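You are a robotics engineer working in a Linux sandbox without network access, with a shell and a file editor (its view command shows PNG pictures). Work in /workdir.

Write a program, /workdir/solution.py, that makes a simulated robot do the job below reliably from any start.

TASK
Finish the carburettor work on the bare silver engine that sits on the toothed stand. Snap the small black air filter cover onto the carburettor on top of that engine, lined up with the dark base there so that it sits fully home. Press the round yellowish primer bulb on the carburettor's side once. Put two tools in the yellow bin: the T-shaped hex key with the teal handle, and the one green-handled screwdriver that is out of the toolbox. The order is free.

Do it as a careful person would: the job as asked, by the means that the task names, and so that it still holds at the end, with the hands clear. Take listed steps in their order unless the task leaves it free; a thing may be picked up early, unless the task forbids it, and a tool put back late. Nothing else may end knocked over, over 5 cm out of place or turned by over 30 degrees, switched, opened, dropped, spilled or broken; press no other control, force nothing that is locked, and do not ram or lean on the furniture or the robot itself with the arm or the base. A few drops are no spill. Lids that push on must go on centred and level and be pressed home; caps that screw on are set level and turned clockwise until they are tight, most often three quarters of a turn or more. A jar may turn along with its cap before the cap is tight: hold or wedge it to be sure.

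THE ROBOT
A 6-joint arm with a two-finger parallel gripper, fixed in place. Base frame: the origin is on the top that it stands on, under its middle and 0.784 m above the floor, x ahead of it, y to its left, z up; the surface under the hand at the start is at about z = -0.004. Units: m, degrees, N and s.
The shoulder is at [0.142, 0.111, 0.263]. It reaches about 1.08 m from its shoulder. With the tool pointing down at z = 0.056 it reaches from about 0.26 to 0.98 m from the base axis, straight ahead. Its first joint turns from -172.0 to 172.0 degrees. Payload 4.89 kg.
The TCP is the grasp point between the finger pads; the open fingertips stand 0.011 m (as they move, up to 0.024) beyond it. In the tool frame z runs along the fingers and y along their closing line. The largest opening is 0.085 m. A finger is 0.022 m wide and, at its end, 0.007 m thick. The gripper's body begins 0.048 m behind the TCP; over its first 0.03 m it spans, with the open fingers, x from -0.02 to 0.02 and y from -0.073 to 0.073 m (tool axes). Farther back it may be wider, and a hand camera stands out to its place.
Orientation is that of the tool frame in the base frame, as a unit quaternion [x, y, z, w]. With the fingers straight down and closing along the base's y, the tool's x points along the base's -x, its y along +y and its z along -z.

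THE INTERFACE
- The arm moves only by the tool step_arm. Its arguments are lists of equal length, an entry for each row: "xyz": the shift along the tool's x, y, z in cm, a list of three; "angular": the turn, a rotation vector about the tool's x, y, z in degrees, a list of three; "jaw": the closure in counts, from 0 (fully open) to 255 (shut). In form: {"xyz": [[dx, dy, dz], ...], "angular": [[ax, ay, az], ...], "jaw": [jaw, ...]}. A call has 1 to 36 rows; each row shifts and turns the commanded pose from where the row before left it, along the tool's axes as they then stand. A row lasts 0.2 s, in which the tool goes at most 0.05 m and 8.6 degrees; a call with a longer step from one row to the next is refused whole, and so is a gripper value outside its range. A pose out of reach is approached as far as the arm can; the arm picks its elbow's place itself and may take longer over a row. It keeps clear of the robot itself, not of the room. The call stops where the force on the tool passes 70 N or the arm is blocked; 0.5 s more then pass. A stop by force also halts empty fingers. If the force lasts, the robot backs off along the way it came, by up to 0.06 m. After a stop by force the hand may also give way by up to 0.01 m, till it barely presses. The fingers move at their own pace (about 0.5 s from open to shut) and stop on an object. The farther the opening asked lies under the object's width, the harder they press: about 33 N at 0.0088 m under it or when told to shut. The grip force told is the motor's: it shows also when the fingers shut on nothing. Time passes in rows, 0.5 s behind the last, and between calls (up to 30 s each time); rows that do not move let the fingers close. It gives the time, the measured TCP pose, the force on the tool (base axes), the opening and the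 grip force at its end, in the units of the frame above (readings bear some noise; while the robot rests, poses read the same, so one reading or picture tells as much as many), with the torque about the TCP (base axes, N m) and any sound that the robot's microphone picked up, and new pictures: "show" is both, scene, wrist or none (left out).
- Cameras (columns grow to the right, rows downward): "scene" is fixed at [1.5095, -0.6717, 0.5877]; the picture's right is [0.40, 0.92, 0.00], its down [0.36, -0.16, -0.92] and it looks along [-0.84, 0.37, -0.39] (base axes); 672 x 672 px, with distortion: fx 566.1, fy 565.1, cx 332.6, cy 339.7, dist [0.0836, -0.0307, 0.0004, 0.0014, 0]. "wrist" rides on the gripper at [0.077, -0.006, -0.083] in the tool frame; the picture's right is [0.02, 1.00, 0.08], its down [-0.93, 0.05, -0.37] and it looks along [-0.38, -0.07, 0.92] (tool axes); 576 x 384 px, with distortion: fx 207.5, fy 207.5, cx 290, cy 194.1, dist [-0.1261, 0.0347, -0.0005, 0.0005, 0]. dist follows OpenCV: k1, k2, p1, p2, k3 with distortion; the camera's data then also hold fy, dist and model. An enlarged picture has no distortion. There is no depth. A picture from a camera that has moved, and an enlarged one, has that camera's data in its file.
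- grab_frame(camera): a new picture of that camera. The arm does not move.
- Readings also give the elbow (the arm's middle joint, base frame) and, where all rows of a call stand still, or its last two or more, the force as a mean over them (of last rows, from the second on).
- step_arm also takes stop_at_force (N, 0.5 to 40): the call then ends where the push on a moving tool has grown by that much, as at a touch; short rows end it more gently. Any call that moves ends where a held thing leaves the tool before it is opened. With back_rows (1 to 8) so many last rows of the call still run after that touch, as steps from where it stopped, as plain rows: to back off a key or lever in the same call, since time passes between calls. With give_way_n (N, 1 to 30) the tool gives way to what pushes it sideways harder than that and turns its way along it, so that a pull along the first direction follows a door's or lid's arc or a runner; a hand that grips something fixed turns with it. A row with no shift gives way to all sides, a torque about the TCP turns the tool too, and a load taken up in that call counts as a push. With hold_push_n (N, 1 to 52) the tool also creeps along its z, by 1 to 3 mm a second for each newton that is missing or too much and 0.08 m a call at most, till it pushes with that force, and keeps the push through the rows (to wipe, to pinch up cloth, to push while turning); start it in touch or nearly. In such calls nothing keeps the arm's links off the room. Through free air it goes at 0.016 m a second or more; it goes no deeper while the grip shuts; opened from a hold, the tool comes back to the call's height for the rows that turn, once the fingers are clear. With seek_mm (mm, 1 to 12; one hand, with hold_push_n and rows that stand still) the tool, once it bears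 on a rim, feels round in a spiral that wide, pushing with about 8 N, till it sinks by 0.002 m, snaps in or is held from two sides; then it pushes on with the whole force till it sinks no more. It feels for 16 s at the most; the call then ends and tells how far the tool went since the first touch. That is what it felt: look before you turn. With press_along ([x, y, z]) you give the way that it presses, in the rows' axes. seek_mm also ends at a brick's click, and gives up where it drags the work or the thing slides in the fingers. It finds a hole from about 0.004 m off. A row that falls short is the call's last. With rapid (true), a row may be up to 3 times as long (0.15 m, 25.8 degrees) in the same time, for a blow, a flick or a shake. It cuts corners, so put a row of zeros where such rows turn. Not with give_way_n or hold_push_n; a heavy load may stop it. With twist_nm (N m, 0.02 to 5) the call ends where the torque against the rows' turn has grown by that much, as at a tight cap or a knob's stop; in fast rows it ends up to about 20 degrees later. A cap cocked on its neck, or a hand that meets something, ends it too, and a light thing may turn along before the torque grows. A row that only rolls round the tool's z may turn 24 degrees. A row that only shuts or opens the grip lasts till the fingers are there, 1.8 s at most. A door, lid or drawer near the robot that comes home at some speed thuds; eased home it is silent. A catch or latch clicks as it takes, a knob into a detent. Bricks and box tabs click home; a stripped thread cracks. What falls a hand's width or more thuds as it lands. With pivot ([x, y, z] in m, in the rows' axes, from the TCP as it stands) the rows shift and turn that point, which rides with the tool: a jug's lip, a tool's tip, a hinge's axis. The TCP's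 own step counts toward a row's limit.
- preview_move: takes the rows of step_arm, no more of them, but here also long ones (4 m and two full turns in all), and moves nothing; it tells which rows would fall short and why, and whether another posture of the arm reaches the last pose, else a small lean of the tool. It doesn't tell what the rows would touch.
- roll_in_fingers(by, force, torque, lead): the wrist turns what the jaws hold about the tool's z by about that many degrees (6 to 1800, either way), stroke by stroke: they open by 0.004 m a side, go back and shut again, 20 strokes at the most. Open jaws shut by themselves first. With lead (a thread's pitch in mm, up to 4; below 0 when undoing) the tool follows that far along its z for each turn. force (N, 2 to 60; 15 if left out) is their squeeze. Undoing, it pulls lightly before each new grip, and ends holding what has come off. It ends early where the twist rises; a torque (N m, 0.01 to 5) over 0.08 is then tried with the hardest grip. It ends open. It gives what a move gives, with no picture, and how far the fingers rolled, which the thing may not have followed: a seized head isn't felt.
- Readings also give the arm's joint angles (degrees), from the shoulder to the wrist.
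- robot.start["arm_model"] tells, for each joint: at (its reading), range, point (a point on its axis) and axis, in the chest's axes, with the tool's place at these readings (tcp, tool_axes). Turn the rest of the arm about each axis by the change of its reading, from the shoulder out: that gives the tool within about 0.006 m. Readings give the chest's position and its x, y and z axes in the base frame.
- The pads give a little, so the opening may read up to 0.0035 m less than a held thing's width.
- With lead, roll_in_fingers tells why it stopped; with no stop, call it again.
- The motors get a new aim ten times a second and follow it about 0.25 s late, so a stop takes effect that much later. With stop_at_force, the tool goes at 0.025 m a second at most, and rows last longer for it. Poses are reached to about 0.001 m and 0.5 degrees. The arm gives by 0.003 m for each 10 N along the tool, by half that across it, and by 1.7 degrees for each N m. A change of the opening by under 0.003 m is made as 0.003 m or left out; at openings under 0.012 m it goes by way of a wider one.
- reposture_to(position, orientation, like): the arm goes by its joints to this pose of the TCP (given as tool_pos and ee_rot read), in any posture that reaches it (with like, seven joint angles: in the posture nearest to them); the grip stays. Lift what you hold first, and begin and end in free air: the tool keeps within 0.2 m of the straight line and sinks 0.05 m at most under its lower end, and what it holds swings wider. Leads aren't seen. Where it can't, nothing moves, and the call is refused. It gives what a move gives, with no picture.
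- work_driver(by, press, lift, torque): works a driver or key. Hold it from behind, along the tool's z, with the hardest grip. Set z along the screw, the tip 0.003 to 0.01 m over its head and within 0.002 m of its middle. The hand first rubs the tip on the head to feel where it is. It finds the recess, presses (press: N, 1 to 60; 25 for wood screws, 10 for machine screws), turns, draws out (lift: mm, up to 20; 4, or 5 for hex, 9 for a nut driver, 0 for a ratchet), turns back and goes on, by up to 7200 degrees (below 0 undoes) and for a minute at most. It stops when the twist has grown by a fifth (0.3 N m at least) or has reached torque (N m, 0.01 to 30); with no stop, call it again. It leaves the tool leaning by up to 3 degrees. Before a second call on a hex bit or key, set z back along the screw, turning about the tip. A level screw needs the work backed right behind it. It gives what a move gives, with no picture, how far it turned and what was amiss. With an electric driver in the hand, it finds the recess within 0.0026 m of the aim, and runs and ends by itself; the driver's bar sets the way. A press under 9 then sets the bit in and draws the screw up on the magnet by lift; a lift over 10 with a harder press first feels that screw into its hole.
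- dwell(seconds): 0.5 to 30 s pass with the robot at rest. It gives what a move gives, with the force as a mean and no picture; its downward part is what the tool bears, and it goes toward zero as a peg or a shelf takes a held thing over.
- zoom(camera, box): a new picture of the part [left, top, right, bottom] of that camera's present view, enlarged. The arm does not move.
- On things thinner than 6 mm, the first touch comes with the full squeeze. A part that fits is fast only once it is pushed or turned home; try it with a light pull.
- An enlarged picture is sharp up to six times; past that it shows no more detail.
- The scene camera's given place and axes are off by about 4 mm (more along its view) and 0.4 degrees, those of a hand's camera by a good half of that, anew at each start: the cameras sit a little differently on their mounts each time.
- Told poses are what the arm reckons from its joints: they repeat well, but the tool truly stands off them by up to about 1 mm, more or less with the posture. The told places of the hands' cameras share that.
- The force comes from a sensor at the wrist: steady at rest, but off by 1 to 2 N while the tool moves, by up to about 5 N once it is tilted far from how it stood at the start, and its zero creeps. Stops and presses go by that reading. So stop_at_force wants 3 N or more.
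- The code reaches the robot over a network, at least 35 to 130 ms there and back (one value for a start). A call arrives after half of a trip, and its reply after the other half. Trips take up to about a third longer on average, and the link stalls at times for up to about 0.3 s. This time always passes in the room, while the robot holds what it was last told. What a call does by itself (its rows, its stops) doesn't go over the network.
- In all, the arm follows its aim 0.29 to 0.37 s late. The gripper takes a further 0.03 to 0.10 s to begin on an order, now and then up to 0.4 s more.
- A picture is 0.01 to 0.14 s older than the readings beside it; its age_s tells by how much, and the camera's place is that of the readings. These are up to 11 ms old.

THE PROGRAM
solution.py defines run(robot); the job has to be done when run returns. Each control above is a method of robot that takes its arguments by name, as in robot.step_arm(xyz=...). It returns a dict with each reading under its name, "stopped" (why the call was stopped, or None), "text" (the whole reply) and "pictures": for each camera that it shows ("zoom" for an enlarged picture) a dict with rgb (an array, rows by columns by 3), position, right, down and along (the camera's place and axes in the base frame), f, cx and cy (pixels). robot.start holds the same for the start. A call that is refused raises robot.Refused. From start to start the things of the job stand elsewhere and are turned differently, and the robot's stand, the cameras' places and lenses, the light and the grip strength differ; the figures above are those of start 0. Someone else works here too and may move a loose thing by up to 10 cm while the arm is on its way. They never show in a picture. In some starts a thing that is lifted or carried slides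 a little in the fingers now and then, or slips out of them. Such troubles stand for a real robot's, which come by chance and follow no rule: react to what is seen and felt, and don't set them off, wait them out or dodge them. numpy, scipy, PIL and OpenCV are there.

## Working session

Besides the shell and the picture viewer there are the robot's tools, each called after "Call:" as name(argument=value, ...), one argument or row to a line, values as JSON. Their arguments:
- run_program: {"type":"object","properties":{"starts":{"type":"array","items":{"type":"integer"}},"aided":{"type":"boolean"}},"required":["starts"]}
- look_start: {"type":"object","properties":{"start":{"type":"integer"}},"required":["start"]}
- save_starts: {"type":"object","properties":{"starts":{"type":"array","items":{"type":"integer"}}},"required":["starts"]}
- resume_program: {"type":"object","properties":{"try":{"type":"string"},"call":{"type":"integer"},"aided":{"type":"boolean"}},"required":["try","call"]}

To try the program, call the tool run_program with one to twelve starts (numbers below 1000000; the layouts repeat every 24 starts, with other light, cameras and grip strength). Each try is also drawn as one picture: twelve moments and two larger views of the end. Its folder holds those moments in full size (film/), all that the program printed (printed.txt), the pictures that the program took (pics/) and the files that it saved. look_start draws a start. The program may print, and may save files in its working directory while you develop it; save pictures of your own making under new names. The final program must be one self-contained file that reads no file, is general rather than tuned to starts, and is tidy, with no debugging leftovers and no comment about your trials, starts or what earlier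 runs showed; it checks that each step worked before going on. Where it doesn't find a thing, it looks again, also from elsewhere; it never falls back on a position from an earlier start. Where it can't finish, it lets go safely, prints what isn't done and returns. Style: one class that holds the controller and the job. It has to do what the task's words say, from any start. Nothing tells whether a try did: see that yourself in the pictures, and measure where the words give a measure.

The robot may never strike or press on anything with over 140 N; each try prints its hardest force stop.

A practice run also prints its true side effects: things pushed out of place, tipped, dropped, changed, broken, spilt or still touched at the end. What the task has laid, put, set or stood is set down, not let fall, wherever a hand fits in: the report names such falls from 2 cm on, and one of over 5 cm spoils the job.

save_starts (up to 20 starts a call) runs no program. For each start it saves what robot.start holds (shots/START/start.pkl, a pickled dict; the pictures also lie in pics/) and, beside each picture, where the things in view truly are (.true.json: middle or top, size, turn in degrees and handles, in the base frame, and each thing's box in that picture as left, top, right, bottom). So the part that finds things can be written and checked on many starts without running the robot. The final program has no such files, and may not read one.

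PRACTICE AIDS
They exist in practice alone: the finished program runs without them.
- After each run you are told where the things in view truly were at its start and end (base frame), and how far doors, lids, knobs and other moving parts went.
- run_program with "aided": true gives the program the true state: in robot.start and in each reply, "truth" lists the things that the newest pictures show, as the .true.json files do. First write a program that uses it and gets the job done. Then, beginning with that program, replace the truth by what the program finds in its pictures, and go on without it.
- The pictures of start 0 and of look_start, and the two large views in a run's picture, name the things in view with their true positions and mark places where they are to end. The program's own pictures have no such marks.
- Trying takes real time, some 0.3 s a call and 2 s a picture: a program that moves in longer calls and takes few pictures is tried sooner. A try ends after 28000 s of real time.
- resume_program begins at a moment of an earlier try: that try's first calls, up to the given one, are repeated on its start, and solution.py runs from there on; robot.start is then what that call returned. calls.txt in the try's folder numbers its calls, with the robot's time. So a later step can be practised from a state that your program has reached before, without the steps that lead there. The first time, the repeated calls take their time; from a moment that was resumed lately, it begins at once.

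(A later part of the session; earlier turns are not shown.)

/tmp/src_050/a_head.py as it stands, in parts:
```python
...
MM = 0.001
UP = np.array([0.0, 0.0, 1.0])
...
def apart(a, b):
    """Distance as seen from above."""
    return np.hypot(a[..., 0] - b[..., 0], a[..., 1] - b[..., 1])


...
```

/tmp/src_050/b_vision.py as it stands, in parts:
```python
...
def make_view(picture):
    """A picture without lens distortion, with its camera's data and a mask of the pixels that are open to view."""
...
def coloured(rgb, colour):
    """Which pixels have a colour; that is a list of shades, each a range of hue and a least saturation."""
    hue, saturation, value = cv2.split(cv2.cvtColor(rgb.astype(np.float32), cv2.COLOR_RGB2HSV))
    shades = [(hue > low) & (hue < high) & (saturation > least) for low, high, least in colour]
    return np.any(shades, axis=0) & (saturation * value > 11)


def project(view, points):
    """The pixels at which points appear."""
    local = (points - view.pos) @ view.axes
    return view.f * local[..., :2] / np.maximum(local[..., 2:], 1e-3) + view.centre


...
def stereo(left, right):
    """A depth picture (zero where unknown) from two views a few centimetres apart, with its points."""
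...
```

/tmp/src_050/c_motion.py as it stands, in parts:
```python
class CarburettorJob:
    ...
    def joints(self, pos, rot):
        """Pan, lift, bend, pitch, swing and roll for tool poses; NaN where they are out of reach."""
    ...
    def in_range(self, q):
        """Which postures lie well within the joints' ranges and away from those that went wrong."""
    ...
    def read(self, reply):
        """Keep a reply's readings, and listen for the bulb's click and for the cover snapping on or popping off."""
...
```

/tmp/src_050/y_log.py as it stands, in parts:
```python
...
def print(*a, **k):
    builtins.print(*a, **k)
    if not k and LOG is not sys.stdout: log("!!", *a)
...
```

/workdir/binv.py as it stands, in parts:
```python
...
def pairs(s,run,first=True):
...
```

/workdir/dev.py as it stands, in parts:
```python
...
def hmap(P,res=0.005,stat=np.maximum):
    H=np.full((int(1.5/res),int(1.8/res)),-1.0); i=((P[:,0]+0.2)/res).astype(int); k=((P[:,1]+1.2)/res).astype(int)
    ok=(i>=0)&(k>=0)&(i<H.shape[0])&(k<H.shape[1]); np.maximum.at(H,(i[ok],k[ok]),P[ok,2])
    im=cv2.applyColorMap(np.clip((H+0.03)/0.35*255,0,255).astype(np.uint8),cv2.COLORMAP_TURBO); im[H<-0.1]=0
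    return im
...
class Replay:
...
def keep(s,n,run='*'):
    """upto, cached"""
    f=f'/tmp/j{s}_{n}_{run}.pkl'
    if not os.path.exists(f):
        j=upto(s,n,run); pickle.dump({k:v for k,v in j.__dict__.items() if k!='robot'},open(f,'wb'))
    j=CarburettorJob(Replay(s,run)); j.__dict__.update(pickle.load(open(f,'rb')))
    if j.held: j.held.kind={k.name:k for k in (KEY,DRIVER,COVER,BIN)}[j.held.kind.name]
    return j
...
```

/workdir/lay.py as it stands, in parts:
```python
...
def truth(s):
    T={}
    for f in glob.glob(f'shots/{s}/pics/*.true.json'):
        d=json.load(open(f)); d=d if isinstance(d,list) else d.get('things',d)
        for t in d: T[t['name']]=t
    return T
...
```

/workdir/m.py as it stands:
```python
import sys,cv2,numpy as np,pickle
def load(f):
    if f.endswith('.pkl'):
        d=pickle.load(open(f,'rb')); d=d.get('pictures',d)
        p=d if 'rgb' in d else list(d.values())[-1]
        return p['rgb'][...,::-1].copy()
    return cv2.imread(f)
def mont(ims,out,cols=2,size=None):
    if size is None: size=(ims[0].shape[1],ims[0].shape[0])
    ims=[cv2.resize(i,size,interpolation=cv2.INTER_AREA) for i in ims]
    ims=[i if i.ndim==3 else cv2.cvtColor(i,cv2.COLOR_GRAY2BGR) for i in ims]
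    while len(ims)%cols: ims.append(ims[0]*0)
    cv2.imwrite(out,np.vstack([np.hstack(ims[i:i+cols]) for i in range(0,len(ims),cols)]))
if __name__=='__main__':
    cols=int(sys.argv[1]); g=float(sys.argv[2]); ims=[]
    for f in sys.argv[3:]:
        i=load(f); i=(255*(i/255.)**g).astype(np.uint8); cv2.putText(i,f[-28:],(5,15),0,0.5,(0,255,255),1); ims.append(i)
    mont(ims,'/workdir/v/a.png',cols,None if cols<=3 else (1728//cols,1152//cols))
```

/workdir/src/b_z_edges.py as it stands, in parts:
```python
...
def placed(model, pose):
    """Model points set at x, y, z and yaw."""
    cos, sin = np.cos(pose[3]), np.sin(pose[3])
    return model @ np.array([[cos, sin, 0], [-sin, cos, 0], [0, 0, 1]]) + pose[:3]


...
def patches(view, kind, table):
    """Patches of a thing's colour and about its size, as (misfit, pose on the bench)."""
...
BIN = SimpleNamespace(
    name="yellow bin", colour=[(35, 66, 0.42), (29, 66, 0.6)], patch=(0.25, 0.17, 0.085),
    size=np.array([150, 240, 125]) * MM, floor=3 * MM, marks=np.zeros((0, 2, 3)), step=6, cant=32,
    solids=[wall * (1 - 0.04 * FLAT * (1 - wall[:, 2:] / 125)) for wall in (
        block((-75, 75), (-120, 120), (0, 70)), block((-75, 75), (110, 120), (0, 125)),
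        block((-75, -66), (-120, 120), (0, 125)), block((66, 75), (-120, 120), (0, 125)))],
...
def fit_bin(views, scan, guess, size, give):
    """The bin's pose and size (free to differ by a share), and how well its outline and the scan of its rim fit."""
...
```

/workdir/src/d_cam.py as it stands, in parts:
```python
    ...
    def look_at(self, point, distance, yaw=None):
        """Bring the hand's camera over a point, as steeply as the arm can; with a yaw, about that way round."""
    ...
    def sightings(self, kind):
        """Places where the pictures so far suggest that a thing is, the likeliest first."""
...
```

View /tmp/v.png

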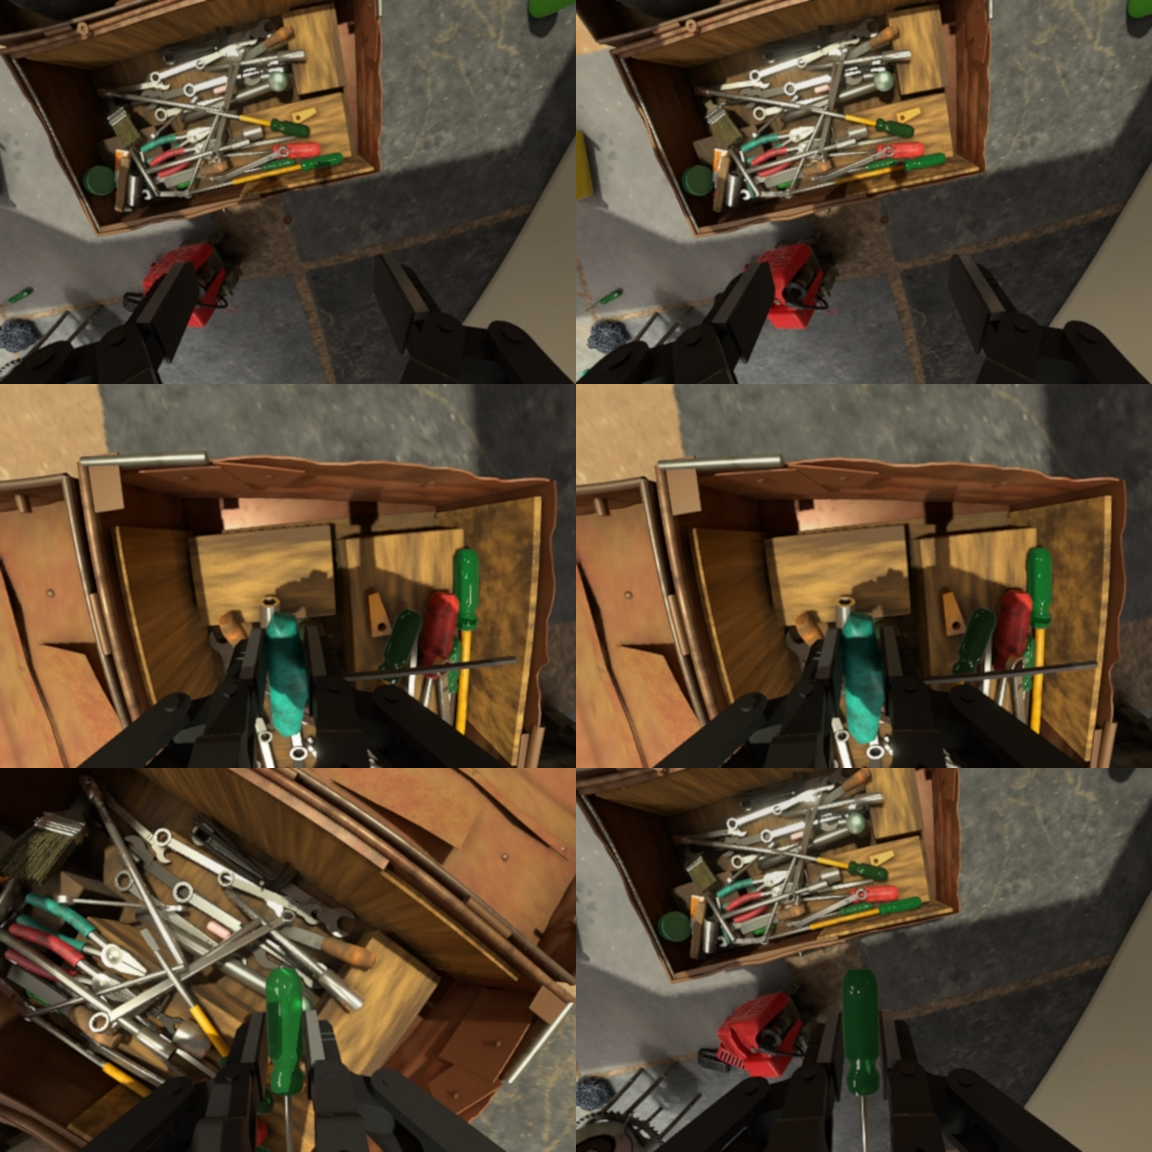

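```bash
cd /workdir && cat > binq.py <<'EOF'
exec(open('binv.py').read().split("if __name__")[0])
import json
def pic(f):
    p=json.load(open(f+'.json')); p['rgb']=cv2.imread(f+'.png')[...,::-1].copy(); return p
def stats(v,pose,size):
    place=lambda P: placed(P*size/BIN.size,pose)
    m=np.zeros(v.open.shape,np.uint8)
    for s in BIN.solids: cv2.fillConvexPoly(m,cv2.convexHull(project(v,place(s*MM)).astype(np.int32)),1)
    m=(cv2.erode(m,np.ones((5,5)))*v.open)>0
    h,s,val=cv2.split(cv2.cvtColor(v.rgb.astype(np.float32),cv2.COLOR_RGB2HSV))
    y=coloured(v.rgb,BIN.colour)
    g=cv2.GaussianBlur(np.log(v.rgb.mean(2)+20),(0,0),1); e=np.hypot(cv2.Sobel(g,-1,0,1),cv2.Sobel(g,-1,1,0))/8
    grey=(s<0.3)&(val>40)&(val<230)&(v.open>0); w=np.median(v.rgb[grey]/v.rgb[grey].mean(1,keepdims=True),axis=0)
    return np.array([y[m].mean(),np.median(h[m&y]),np.median(s[m&y]),(e[m]>0.04).mean(),w[0]/w[1],w[2]/w[1]])
if __name__=='__main__':
    rows=[];seen=set();P=[]
    for f in sorted(glob.glob('runs/0[345]*_start*/rec.pkl'))[::-1]:
        run,s=re.search(r'(\d+)_start(\d+)',f).groups()
        if s in seen: continue
        try: p=next(pairs(int(s),run),None)
        except Exception as e: print(f,e); continue
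        if p is None: continue
        seen.add(s); p.run=run; P.append(p)
    pickle.dump(P,open('/tmp/binP.pkl','wb'))
    print(len(P))
EOF
time python binq.py
python - <<'EOF'
__name__='x'
exec(open('binq.py').read())
P=pickle.load(open('/tmp/binP.pkl','rb'))
A=[]
for p in P:
    ok=p.truth is not None and apart(np.array(p.truth['centre']),p.pose)<0.1
    st=stats(p.V[0],p.pose,p.size)
    if ok: A.append(np.r_[p.s,p.merit,st])
    else: print('FALSE',p.s,p.run,p.merit,st)
A=np.array(A)
for q in (0,2,10,50,90,98,100): print(q,np.percentile(A[:,1:],q,axis=0))
for c in (2,3,4): print(A[np.argsort(A[:,c])[:4]])
print(A[np.argsort(-A[:,5])[:4]])
V=[make_view(pic(f'runs/051_start306/pics/{n}_wrist')) for n in ('069','071')]
sc=stereo(*V[::-1]) 
for _,g in patches(V[0],BIN,-0.008):
    pose,size,m=fit_bin(V,sc,g,BIN.size,0.05); print(pose,size,m,stats(V[0],pose,size))
EOF
```

```text
runs/046_start119/rec.pkl 'wrist'
runs/044_start94/rec.pkl 'scene'
runs/036_start55/rec.pkl 'wrist'
runs/035_start55/rec.pkl 'wrist'
runs/034_start55/rec.pkl 'wrist'
runs/033_start55/rec.pkl 'wrist'
runs/032_start55/rec.pkl 'wrist'
95
FALSE 162 049 0.6704 [ 0.962  42.0619  0.6078  0.0991  1.0856  0.9145]
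0 [ 0.5228  0.5182 33.75    0.5879  0.0735  0.9066  0.8174]
2 [ 0.5855  0.5727 35.7456  0.5999  0.1526  0.9278  0.8377]
10 [ 0.6736  0.6836 38.781   0.6283  0.1829  0.9789  0.887 ]
50 [ 0.8007  0.9729 43.715   0.6976  0.2464  1.05    0.936 ]
90 [ 1.4163  0.9999 49.142   0.7778  0.296   1.1143  0.9927]
98 [ 1.4534  1.     52.7636  0.8015  0.3312  1.1637  1.0215]
100 [ 1.4595  1.     54.6903  0.9011  0.3607  1.2115  1.0424]
[[ 50.       0.6754   0.5182  45.8824   0.7928   0.2862   0.9609   1.0309]
 [127.       1.2665   0.5692  45.1765   0.7188   0.2718   1.0151   0.9954]
 [ 74.       0.5483   0.5733  47.0886   0.7901   0.2809   1.0016   0.8945]
 [ 98.       0.5228   0.5891  45.7426   0.8515   0.3019   1.0053   0.9804]]
[[118.       0.6636   0.6964  33.75     0.738    0.2765   1.1636   0.9033]
 [ 79.       0.7249   0.6742  34.9055   0.7816   0.2822   1.1578   0.9767]
 [115.       1.4031   0.8372  35.8824   0.6667   0.2891   1.108    1.0424]
 [ 62.       0.7881   0.9903  36.1983   0.6408   0.2076   1.1162   0.9799]]
[[ 88.       0.6505   1.      45.8182   0.5879   0.2024   1.0156   0.8877]
 [123.       1.2834   0.9903  44.1322   0.5989   0.247    1.0266   0.9904]
 [ 72.       0.8411   0.9958  52.6415   0.6      0.2001   0.9578   0.9811]
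 [ 80.       0.7523   0.9999  45.       0.6039   0.2009   1.0494   0.9678]]
[[90.      0.7376  0.7696 50.6422  0.7358  0.3607  0.9279  0.9317]
 [66.      0.7574  0.8369 41.9118  0.7521  0.3574  1.0687  0.975 ]
 [67.      0.7633  0.9957 43.4483  0.6892  0.3269  1.0033  0.9182]
 [89.      0.8258  0.8568 42.3529  0.66    0.3201  1.0277  0.9808]]
real	0m5.650s
user	0m3.469s
sys	0m2.570s
```

```bash
cd /workdir && python - <<'EOF'
__name__='x'
exec(open('binq.py').read())
d='runs/051_start306/pics/'
ims=[]
for n in ('000_scene','000_wrist','002_wrist','007_wrist','012_wrist','017_wrist','022_wrist','026_wrist','032_wrist','069_wrist','072_scene','074_wrist'):
    v=make_view(pic(d+n)); print(n,v.pos,[(round(m,2),s.round(2)) for m,s in patches(v,BIN,-0.008)])
    im=v.rgb[...,::-1].copy(); y=coloured(v.rgb,BIN.colour).astype(np.uint8); cv2.drawContours(im,cv2.findContours(y,cv2.RETR_LIST,1)[0],-1,(255,0,255),1); ims.append(im)
mont(ims,'v/a.png',3,(576,384))
V=[make_view(pic(d+f'{n}_wrist')) for n in ('074','076')]
for sc in (stereo(*V),stereo(*V[::-1])):
  for _,g in patches(V[0],BIN,-0.008):
    pose,size,m=fit_bin(V,sc,g,BIN.size,0.05); print(pose,size,m,stats(V[0],pose,size))
EOF
```

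```text
000_scene [-0.9629 -0.2561  0.773 ] [(np.float64(0.87), array([ 1.3 , -1.55, -0.01, -2.09])), (np.float64(0.37), array([ 0.02, -0.31, -0.01, -1.64]))]
000_wrist [ 0.1709 -0.4748  0.5355] [(np.float64(0.23), array([ 0.11, -0.31, -0.01, -2.72]))]
002_wrist [ 0.2788 -0.3038  0.5642] [(np.float64(0.08), array([ 0.09, -0.34, -0.01, -1.35]))]
007_wrist [ 0.4391 -0.531   0.5516] []
012_wrist [ 0.1222 -0.6488  0.5517] []
017_wrist [ 0.0986 -0.371   0.564 ] [(np.float64(0.05), array([ 0.09, -0.31, -0.01, -1.73]))]
022_wrist [ 0.401  -0.1533  0.5641] [(np.float64(0.79), array([ 0.18, -0.35, -0.01,  2.7 ])), (np.float64(0.26), array([ 0.85, -0.22, -0.01, -1.91]))]
026_wrist [ 0.6532 -0.2709  0.5521] [(np.float64(0.34), array([ 0.8 , -0.1 , -0.01, -2.75]))]
032_wrist [ 0.3382 -0.7571  0.5148] []
069_wrist [ 0.8306 -0.1474  0.455 ] []
072_scene [-0.9629 -0.2561  0.773 ] [(np.float64(0.87), array([ 1.3 , -1.55, -0.01, -2.09])), (np.float64(0.39), array([ 0.02, -0.31, -0.01, -1.64]))]
074_wrist [ 0.7819 -0.02    0.4548] [(np.float64(0.39), array([ 0.84, -0.14, -0.01, -3.  ]))]
[ 0.8249 -0.144  -0.008  -2.8536] [0.1344 0.2604 0.1121] 0.9227634821958111 [ 0.4349 33.8298  0.6351  0.6534  1.0372  0.8793]
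[ 0.8249 -0.144  -0.008  -2.8536] [0.1344 0.2604 0.1121] 0.8311793237799695 [ 0.4349 33.8298  0.6351  0.6534  1.0372  0.8793]
```

View /workdir/v/a.png

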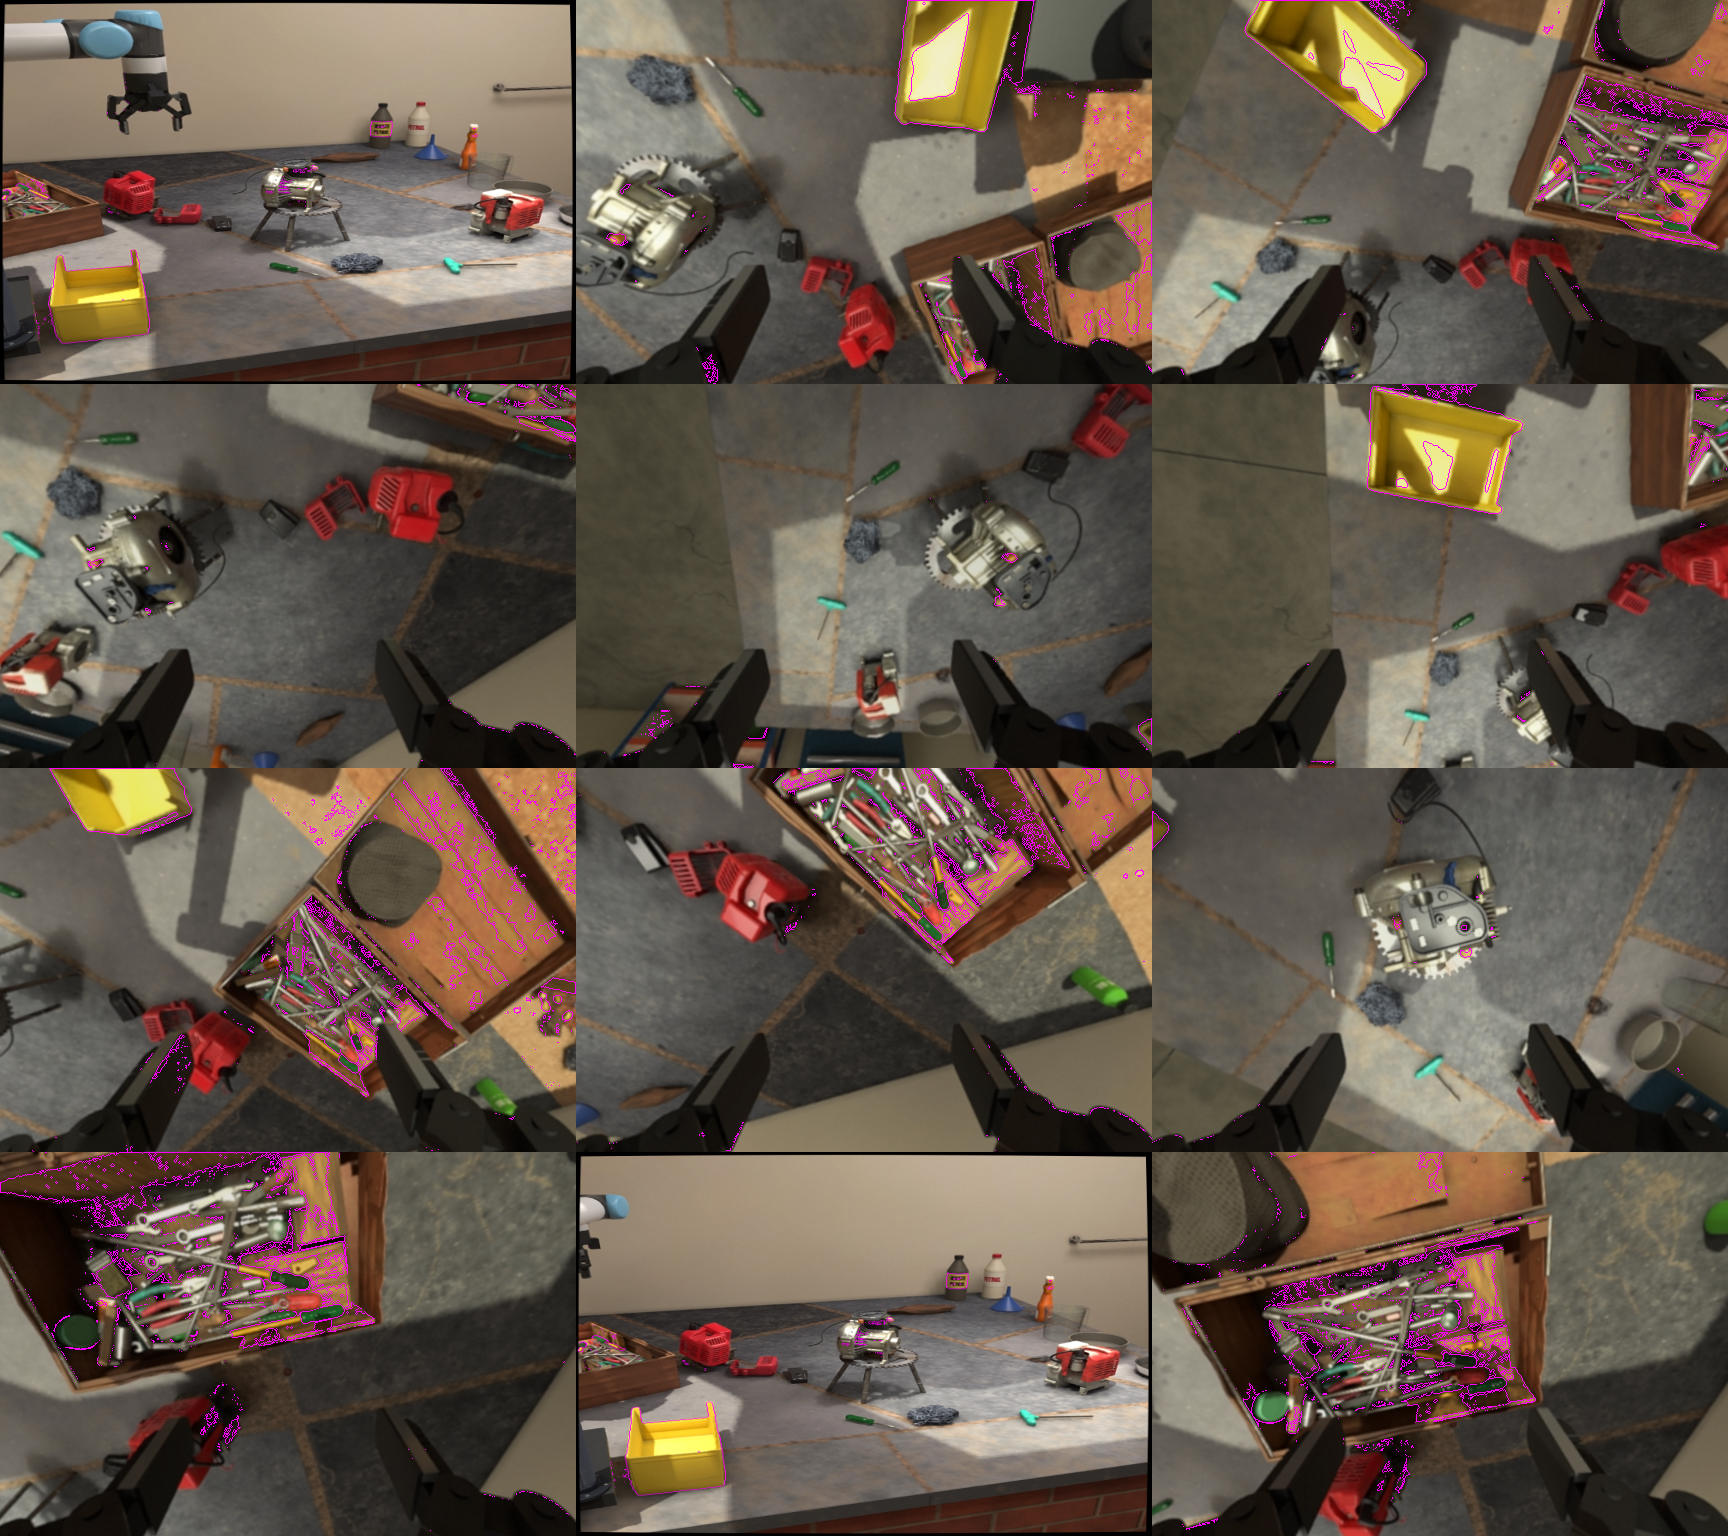

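```bash
cd /workdir && ./mk.sh x1.py; cat src/y_log.py; cat lg.sh; cat ed.py
```

```text
np.set_printoptions(suppress=True, precision=4, linewidth=200)
import sys, builtins
LOG = sys.stdout if "mont" in globals() else open("log.txt", "w")
def print(*a, **k):
    builtins.print(*a, **k)
    if not k and LOG is not sys.stdout: log("!!", *a)
def log(*a):
    if len(a) == 1 and isinstance(a[0], str) and not a[0]: return
    print(f"[{Rec.n}]", *[np.round(x, 4) if isinstance(x, (float, np.floating, list)) and not (isinstance(x, list) and x and isinstance(x[0], str)) else x for x in a], file=LOG, flush=True)


class Rec:
    n = 0
    def __init__(s, robot):
        s.robot, s.start, s.Refused, s.calls = robot, robot.start, robot.Refused, []
    def __getattr__(s, name):
        def call(**kw):
            Rec.n += 1
            r = getattr(s.robot, name)(**kw)
            s.calls.append((name, kw, r))
            return r
        return call
    def save(s):
        import pickle
        pickle.dump(dict(start=s.start, calls=s.calls), open("rec.pkl", "wb"))


def recorded(main):
    def go(robot):
        r = Rec(robot)
        try:
            main(r)
        finally:
            r.save()
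    return go
#!/bin/bash
grep -v "push\|cover off\|check bin\|^  \|Traceback\|^$\|^Lookup" runs/$1_start$2/log.txt | sed 's/air filter cover/cov/;s/np.float64//;s/array//g' | cut -c1-${3:-110}
def sub(p,a,b):
    import glob
    p=glob.glob(f'/workdir/src/{p}*')[0] if not p.endswith('.py') else p
    s=open(p).read(); assert s.count(a)>=1,(p,a); open(p,'w').write(s.replace(a,b))
def between(p,a,b,new):
    import glob
    p=glob.glob(f'/workdir/src/{p}*')[0]
    s=open(p).read(); i=s.index(a); k=s.index(b,i+1) if b else len(s); open(p,'w').write(s[:i]+new+s[k:])
```

Call:
run_program(
  starts=[305,306],
  aided=true,
)

```text
start 305: the program ran to its end; ended at 266 s after 158 calls; force stops 0; side effects: none; picture: runs/052_start305/film.png
truly, at the start (base frame, m): carburettor middle [0.853, -0.359, 0.267], turned -82.0 degrees; primer bulb middle [0.87, -0.398, 0.264], slid to -0.0 (shut 0.0, open 0.006); four millimetre tee hex key middle [0.787, -0.715, 0.006], turned -70.0 degrees; parts bin middle [0.344, -0.193, 0.06], turned 152.0 degrees; short green screwdriver middle [0.539, -0.562, 0.006], turned -159.0 degrees; choke lever middle [0.815, -0.361, 0.276], turned to 0.0 degrees (shut 0.0, open 40.0)
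truly, at the end (base frame, m): carburettor middle [0.853, -0.358, 0.267], turned -82.0 degrees; primer bulb middle [0.871, -0.397, 0.264], slid to -0.0 (shut 0.0, open 0.006); four millimetre tee hex key middle [0.358, -0.211, 0.01], turned -97.0 degrees; parts bin middle [0.344, -0.193, 0.06], turned 152.0 degrees; air filter cover middle [0.848, -0.354, 0.301], turned 97.0 degrees; choke lever middle [0.816, -0.36, 0.276], turned to 0.0 degrees (shut 0.0, open 40.0); intake block middle [0.867, -0.366, 0.239], turned -82.0 degrees; starter cup middle [0.829, -0.363, 0.199], turned to -0.0 degrees (shut 0.0, open 360.0); bare engine middle [0.844, -0.358, 0.203], turned -82.0 degrees; stop switch wire middle [0.866, -0.26, 0.209]; sprocket engine stand middle [0.855, -0.369, 0.068], turned -47.0 degrees
truly, parts that move: primer bulb slides from 0 (shut) to 6 (open) mm: -0 at the start, -0 to 6 on the way, -0 at the end; choke lever turns from 0 (shut) to 40 (open) degrees: 0 at the start, 0 to 0 on the way, 0 at the end; starter cup turns from 0 (shut) to 360 (open) degrees: 0 at the start, 0 to 0 on the way, -0 at the end; throttle lever turns from 0 (shut) to 60 (open) degrees: -0 at the start, -0 to -0 on the way, -0 at the end; teal pliers handle turns from 0 (shut) to 32 (open) degrees: -0 at the start, -0 to -0 on the way, -0 at the end; red pliers handle turns from 0 (shut) to 32 (open) degrees: 0 at the start, 0 to 0 on the way, 0 at the end

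start 306: the program ran to its end; ended at 1248 s after 652 calls; force stops 0; side effects: parts bin was pushed out of place; picture: runs/052_start306/film.png
truly, at the start (base frame, m): carburettor middle [0.35, -0.81, 0.262], turned -130.0 degrees; primer bulb middle [0.334, -0.849, 0.258], slid to -0.0 (shut 0.0, open 0.006); four millimetre tee hex key middle [0.033, -1.108, 0.001], turned -108.0 degrees; parts bin middle [0.1, -0.329, 0.05], turned 83.0 degrees; short green screwdriver middle [0.145, -0.731, 0.001], turned -143.0 degrees; choke lever middle [0.324, -0.784, 0.271], turned to 0.0 degrees (shut 0.0, open 40.0); left carburettor screw middle [0.35, -0.811, 0.258], turned -130.0 degrees; stop switch wire middle [0.433, -0.753, 0.204]; starter cup middle [0.331, -0.795, 0.194], turned to 0.0 degrees (shut 0.0, open 360.0); right carburettor screw middle [0.358, -0.839, 0.258], turned -130.0 degrees; intake block middle [0.354, -0.825, 0.233], turned -130.0 degrees; bare engine middle [0.345, -0.803, 0.197], turned -130.0 degrees
truly, at the end (base frame, m): carburettor middle [0.352, -0.81, 0.262], turned -130.0 degrees; primer bulb middle [0.335, -0.849, 0.258], slid to -0.0 (shut 0.0, open 0.006); four millimetre tee hex key middle [0.095, -0.359, 0.005], turned -170.0 degrees; parts bin middle [0.112, -0.384, 0.05], turned 108.0 degrees; short green screwdriver middle [0.068, -0.413, 0.004], turned -20.0 degrees
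truly, parts that move: primer bulb slides from 0 (shut) to 6 (open) mm: -0 at the start, -0 to 6 on the way, -0 at the end; choke lever turns from 0 (shut) to 40 (open) degrees: 0 at the start, 0 to 0 on the way, 0 at the end; starter cup turns from 0 (shut) to 360 (open) degrees: 0 at the start, 0 to 0 on the way, -0 at the end; red pliers handle turns from 0 (shut) to 32 (open) degrees: 0 at the start, 0 to 0 on the way, 0 at the end; throttle lever turns from 0 (shut) to 60 (open) degrees: -0 at the start, -0 to -0 on the way, -0 at the end; teal pliers handle turns from 0 (shut) to 32 (open) degrees: -0 at the start, -0 to -0 on the way, -0 at the end; toolbox lid turns from 0 (shut) to 180 (open) degrees: 180 at the start, 180 to 180 on the way, 180 at the end; toolbox hasp turns from 186 (shut) to 0 (open) degrees: -0 at the start, -0 to -0 on the way, -0 at the end
Trying again: the yellow bin seems to have been moved.
Trying again: the yellow bin seems to have been moved.
Trying again: the yellow bin seems to have been moved.
Trying again: the yellow bin seems to have been moved.
Trying again: the hex key does not lie in the bin.
Trying again: stopped on the way: the arm fell short.
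Trying again: the screwdriver met something on its way down.
Trying again: the yellow bin seems to have been moved.
Trying again: the yellow bin seems to have been moved.
Trying again: the yellow bin seems to have been moved.
Trying again: the yellow bin seems to have been moved.
Trying again: the yellow bin seems to have been moved.
Trying again: the yellow bin seems to have been moved.
Trying again: the hex key met something on its way down.
```

```bash
cd /workdir && ./lg.sh 052 306 130 | head -150
```

```text
[29] base [ 0.3487 -0.8043  0.2823  4.0212] 1.1773
[31] base [ 0.3493 -0.8044  0.2824  4.0206] 1.4278
[33] base [ 0.3487 -0.8037  0.2821  4.024 ] 1.3961
[35] base [ 0.3492 -0.8043  0.2821  4.0218] 1.4992
[35] mount [ 0.3593 -0.8686  2.7595  0.5683 -2.7615 -0.2935] res 0.9198
[44] table -0.0087 -0.0074
[49] bulb True 8.0102 0.008 -0.2094
[61] bin [ 0.8238 -0.1449 -0.0074 -2.8568] [0.1344 0.2625 0.114 ] 0.9307
[61] plan hex key 0.9568 ((0.0), ([-0.028 , -0.    ,  0.0255]), ([ 0.,  0., -1.]))
[66] hex key [ 0.0337 -1.1084 -0.0074  4.3858] 1.1415
[66] plan hex key inf None
[66] shift hex key 12 ((1.24), ([-0.0417,  0.2364,  0.    ]))
[85] dragged [0.0026 0.     0.0005] [ 0.3  -3.04  6.25]
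[92] hex key [-0.0155 -0.8679 -0.0074  4.2466] 1.1154
[92] plan hex key 0.9568 ((0.0), ([-0.028 , -0.    ,  0.0255]), ([ 0.,  0., -1.]))
[94] hex key [-0.0166 -0.8681 -0.0074  4.2332] 1.1299
[102] gripped hex key 0.0045 [0.18 0.56 0.16] 26.2 [-0.0003 -0.0006 -0.0003]
[103] berth [-0.0012 -0.016   0.0285] 300.0 [ 0.  0. -1.]
[110] bin [ 0.8155 -0.1411 -0.0074  3.5772] [0.1343 0.2624 0.1139] 0.8579
[110] !! Trying again: the yellow bin seems to have been moved.
[111] berth [-0.0012 -0.016   0.0285] -60.0 [ 0.  0. -1.]
[117] bin [ 0.8145 -0.1417 -0.0074  3.5864] [0.1343 0.2625 0.1139] 0.8262
[138] bin [ 0.4191  0.5132 -0.0074  1.5554] [0.1344 0.2626 0.1139] 0.7148
[142] bin [ 0.8238 -0.112  -0.0074  0.8641] [0.1344 0.2628 0.114 ] 0.4777
[146] bin [ 0.0913 -0.3257 -0.0074  1.4417] [0.135  0.2625 0.1139] 0.7474
[159] bin [ 0.8223 -0.1472 -0.0074 -2.747 ] [0.1344 0.2619 0.1139] 0.8801
[159] !! Trying again: the yellow bin seems to have been moved.
[160] berth [-0.0012 -0.016   0.0285] 300.0 [ 0.  0. -1.]
[187] bin [ 0.4019  0.5364 -0.0074  2.3033] [0.1344 0.2626 0.114 ] 0.2887
[191] bin [ 0.0523 -0.2691 -0.0074  3.0103] [0.1344 0.2624 0.1139] 0.7499
[195] bin [ 0.0905 -0.3385 -0.0074 -1.7008] [0.1344 0.2625 0.114 ] 1.0836
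[195] !! Trying again: the yellow bin seems to have been moved.
[200] put down hex key [0.0013 0.0021 0.0265] [-1.42 -0.23  6.15]
[203] plan hex key 1.1163 ((0.6), ([-0.066 , -0.022 ,  0.0256]), ([-0.,  0., -1.]))
[209] hex key [-0.0282 -0.8829 -0.0074  4.2128] 0.9944
[209] plan hex key 1.1163 ((0.6), ([-0.066 , -0.022 ,  0.0256]), ([-0.,  0., -1.]))
[211] hex key [-0.0252 -0.8865 -0.0074  4.2315] 0.9832
[219] gripped hex key 0.0199 [-0.64  0.08  0.39] 29.6 [-0.0002 -0.0004  0.    ]
[220] berth [-0.0207  0.0437  0.0365] 200.0 [-0.0325  0.1459 -0.9888]
[226] bin [ 0.0893 -0.3378 -0.0074  1.4525] [0.1344 0.2623 0.1139] 0.9582
[226] !! Trying again: the yellow bin seems to have been moved.
[227] berth [ 0.0243 -0.0545  0.0365] 10.0 [-0.0084  0.1492 -0.9888]
[234] put down hex key [-0.0003  0.0023  0.0033] [-0.86  2.09  5.46]
[267] bin [ 0.8192 -0.1463 -0.0074 -2.7123] [0.1344 0.2619 0.1139] 0.8647
[268] hex key [ 0.823  -0.1498  0.0005 -7.2259] 0.1857
[268] hex key [ 0.8065 -0.1801  0.0005  3.6108] 0.4325
[273] hex key [ 0.8886 -0.1313  0.0005  3.4959] 0.6531
[273] hex key [ 0.9076 -0.2247  0.0005  3.4055] 0.6133
[273] hex key [ 0.8145 -0.0918  0.0005  3.3563] 0.6784
[295] hex key [ 0.0831 -0.343  -0.0074  3.1993] 1.1383
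[295] !! Trying again: the hex key does not lie in the bin.
[297] plan hex key 0.9568 ((0.0), ([-0.028 , -0.    ,  0.0255]), ([ 0.,  0., -1.]))
[302] hex key [ 0.083  -0.341  -0.0074  3.2013] 1.1151
[302] plan hex key 1.4639 ((0.9769911184307751), ([-0.066 , -0.0175,  0.0278]), ([-0.    , -0.309 , -0.9511]))
[304] hex key [ 0.0825 -0.343  -0.0074  3.1976] 1.1117
[312] gripped hex key 0.0199 [ 0.34  3.62 11.37] 29.5 [ 0.0002 -0.0003  0.0017]
[313] berth [ 0.0315 -0.0356  0.0308] 20.0 [-0.22   -0.217  -0.9511]
[314] !! Trying again: stopped on the way: the arm fell short.
[319] put down hex key [-0.0004  0.0016  0.0024] [-0.81  2.08  5.81]
[322] plan screwdriver 0.5688 ((0.37699111843077515), ([-0.0305, -0.    ,  0.0279]), ([-0.309 ,  0.    , -0.9511]))
[328] screwdriver [ 0.1436 -0.732  -0.0074  3.787 ] 1.2373
[328] plan screwdriver 0.5688 ((0.37699111843077515), ([-0.0305, -0.    ,  0.0279]), ([-0.309 ,  0.    , -0.9511]))
[330] screwdriver [ 0.1441 -0.7318 -0.0074  3.7873] 1.2193
[338] gripped screwdriver 0.0188 [-0.34  0.44 -0.1 ] 29.9 [-0.0005  0.0002  0.0002]
[339] berth [-0.015  -0.0232  0.0309] 230.0 [ 0.0821  0.2979 -0.9511]
[342] put down screwdriver [0.0008 0.001  0.0832] [0.1 0.5 0.5]
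[342] !! Trying again: the screwdriver met something on its way down.
[344] berth [-0.015  -0.0232  0.0309] 230.0 [ 0.0821  0.2979 -0.9511]
[350] bin [ 0.1787 -0.4163 -0.0074  0.3164] [0.1344 0.2625 0.114 ] 0.8844
[350] !! Trying again: the yellow bin seems to have been moved.
[351] berth [-0.015  -0.0232  0.0309] -130.0 [-0.1151 -0.2868 -0.9511]
[357] bin [ 0.1095 -0.3833 -0.0074  1.8401] [0.135  0.2614 0.1139] 0.8412
[378] bin [ 0.0987 -0.3783 -0.0074  1.8988] [0.1345 0.2621 0.1139] 0.9078
[378] !! Trying again: the yellow bin seems to have been moved.
[382] put down screwdriver [-0.0017  0.0035  0.0105] [-0.78  3.71  7.3 ]
[385] plan screwdriver 0.9789 ((0.5026548245743669), ([-0.0296, -0.    ,  0.0281]), ([-0.4067,  0.    , -0.9135]))
[391] screwdriver [ 0.1469 -0.73   -0.0074  3.7784] 1.1416
[391] plan screwdriver 0.9789 ((0.5026548245743669), ([-0.0296, -0.    ,  0.0281]), ([-0.4067,  0.    , -0.9135]))
[393] screwdriver [ 0.1476 -0.7312 -0.0074  3.7879] 1.1396
[400] gripped screwdriver 0.0188 [-1.19  1.44  0.18] 29.6 [-0.0001 -0.0001  0.0002]
[401] berth [0.013  0.0633 0.0309] 46.1935 [-0.4286  0.0198 -0.9033]
[407] bin [ 0.1052 -0.3922 -0.0074  1.9108] [0.1344 0.2623 0.1139] 1.0036
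[407] !! Trying again: the yellow bin seems to have been moved.
[408] berth [0.013  0.0633 0.0309] 46.1935 [-0.4288  0.0147 -0.9033]
[414] bin [ 0.1055 -0.3922 -0.0074  1.91  ] [0.1345 0.2623 0.1139] 0.9969
[414] !! Trying again: the yellow bin seems to have been moved.
[415] berth [0.013  0.0633 0.0309] 46.1935 [-0.4288  0.015  -0.9033]
[423] put down screwdriver [-0.      0.0034  0.0046] [-1.35  1.8   8.9 ]
[431] bin [ 0.1222 -0.3869 -0.0074  1.9072] [0.1345 0.2614 0.1139] 0.9802
[432] screwdriver [ 0.0836 -0.4134 -0.0043 -0.2832] 0.7368
[434] base [ 0.3505 -0.8036  0.2804  4.019 ] 1.441
[439] cov [ 0.5063 -0.6748 -0.0074  4.5674] 1.2349 0.6778
[439] plan cov 0.5986 ((0.5985915700296875), ([-0.    ,  0.008 ,  0.0193]), ([ 0., -0., -1.]))
[442] cov [ 0.5064 -0.6751 -0.0074  4.5696] 1.0445 0.9651
[450] gripped cov 0.0624 [-1.04  0.8   0.61] 29.5 [-0.0004  0.0005 -0.    ]
[470] cov [ 0.3508 -0.804   0.2824  7.139 ] [1.077 1.077]
[482] plan hex key 1.0801 ((0.6), ([-0.066 , -0.022 ,  0.0256]), ([-0.,  0., -1.]))
[488] hex key [ 0.0841 -0.341  -0.0074  3.1896] 1.1073
[488] plan hex key 3.3014 ((2.3958064555889966), ([-0.0688,  0.025 ,  0.0288]), ([ 0.1361, -0.2079, -0.9686]))
[490] hex key [ 0.0836 -0.3419 -0.0074  3.1992] 1.3288
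[498] gripped hex key 0.0199 [-0.33  4.09 11.63] 29.6 [ 0.0006 -0.0013  0.0019]
[499] berth [-0.0152 -0.0698  0.049 ] -10.7433 [-0.0272  0.0563 -0.998 ]
[505] bin [ 0.1048 -0.3961 -0.0074  1.8953] [0.1344 0.2614 0.1139] 0.7951
[534] bin [ 0.8164 -0.1436 -0.0074 -2.8014] [0.1344 0.2623 0.1139] 0.6563
[547] bin [ 0.0943 -0.383  -0.0074 -1.2351] [0.1344 0.2625 0.114 ] 0.9546
[547] !! Trying again: the yellow bin seems to have been moved.
[548] berth [0.0092 0.0329 0.049 ] 179.2567 [-0.0365  0.0508 -0.998 ]
[554] bin [ 0.1156 -0.3823 -0.0074  1.9744] [0.135  0.2614 0.114 ] 0.7606
[583] bin [ 0.818  -0.1378 -0.0074 -2.7782] [0.1344 0.2624 0.1139] 0.689
[596] bin [ 0.1026 -0.3803 -0.0074  1.9059] [0.1344 0.2625 0.114 ] 0.8728
[596] !! Trying again: the yellow bin seems to have been moved.
[597] berth [-0.0152 -0.0698  0.049 ] -10.7433 [-0.0271  0.0563 -0.998 ]
[600] put down hex key [-0.0022  0.0033  0.0296] [-1.2 -0.3 -0.5]
[600] !! Trying again: the hex key met something on its way down.
[608] put down hex key [ 0.0006 -0.0008  0.0413] [-0.63  0.05  6.34]
[611] plan hex key 1.0801 ((0.6), ([-0.066 , -0.022 ,  0.0256]), ([-0.,  0., -1.]))
[617] hex key [ 0.0797 -0.3575 -0.0074  3.2863] 1.1221
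[617] plan hex key 1.6204 ((0.8858474901370946), ([-0.066 , -0.019 ,  0.0273]), ([-0.    , -0.2079, -0.9781]))
[619] hex key [ 0.0815 -0.3589 -0.0074  3.2862] 0.8933
[627] gripped hex key 0.0199 [ 1.78  1.84 14.68] 30.2 [-0.0001 -0.0003  0.0018]
[628] berth [ 0.0285 -0.0658  0.0437] -8.5424 [ 0.0824  0.224  -0.9711]
[641] put down hex key [-0.0007 -0.0001 -0.0087] [0.25 1.13 2.93]
[649] bin [ 0.1232 -0.3907 -0.0074  1.8914] [0.1345 0.2614 0.1139] 0.9762
[650] hex key [ 0.1159 -0.3594  0.0013 -3.013 ] 0.6244
[650] hex key [ 0.0982 -0.3632  0.0013  3.3298] 1.1202
```

```bash
cd /workdir && python - <<'EOF'
exec(open('dev.py').read())
R=Replay(306,'052'); print([ (i+1,c[0]) for i,c in enumerate(R.calls[46:62],46)])
j=keep(306,51,'052')
print(j.pos,j.opening,j.width)
S=list(j.sightings(BIN)); print(np.array(S))
spot=S[0]
orig=j.rank
def rk(pos,rot,cost,*a):
    o=orig(pos,rot,cost,*a); print('rank',o,pos[o[0]],np.degrees(j.joints(pos[o[0]],rot[o[0]]))); 
    q=j.joints(pos,rot); ok=j.in_range(q); print('in range',ok.sum(),len(ok))
    return o
j.rank=rk
ro=j.route
def rt(p,r):
    o=ro(p,r); print('route',None if o is None else len(o)); return o
j.route=rt
j.travel=lambda *a:print('travel',a); j.set_jaw=lambda *a:None
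print(j.look_at(spot[:3]+0.04*UP,0.43))
P=j.tree.data
cv2.imwrite('v/a.png',cv2.resize(hmap(P),None,fx=3,fy=3,interpolation=0))
EOF
```

```text
[(47, 'step_arm'), (48, 'step_arm'), (49, 'step_arm'), (50, 'step_arm'), (51, 'step_arm'), (52, 'step_arm'), (53, 'step_arm'), (54, 'grab_frame'), (55, 'step_arm'), (56, 'grab_frame'), (57, 'grab_frame'), (58, 'step_arm'), (59, 'grab_frame'), (60, 'step_arm'), (61, 'grab_frame'), (62, 'step_arm')]
[ 0.3156 -0.8659  0.3243] 0 0.0
[[ 0.0952 -0.3371 -0.0074 -1.3662]
 [ 0.09   -0.3131 -0.0074 -1.7327]
 [ 0.0211 -0.3121 -0.0074 -1.6425]
 [ 0.8488 -0.2366 -0.0074 -1.6579]
 [ 0.1826 -0.3513 -0.0074  2.6995]
 [ 0.797  -0.1029 -0.0074 -2.7467]]
rank (array([1548, 1458,   18,  108]), array([2.6921, 2.7503, 2.7564, 2.8351])) [[ 0.0973 -0.268   0.3633]
 [ 0.0976 -0.2712  0.364 ]
 [ 0.096  -0.2651  0.3627]
 [ 0.0937 -0.2628  0.3622]] [[-118.6796  137.1861  132.474     9.4661    6.4877   81.8581]
 [-118.1221  136.4496  132.2421    9.5282    6.3957  102.4115]
 [-119.5285  137.9036  132.6812    9.3698    6.6266   61.0151]
 [-120.5688  138.5098  132.839     9.249     6.7949   39.9815]]
in range 939 1620
route None
route None
route None
route None
False
```

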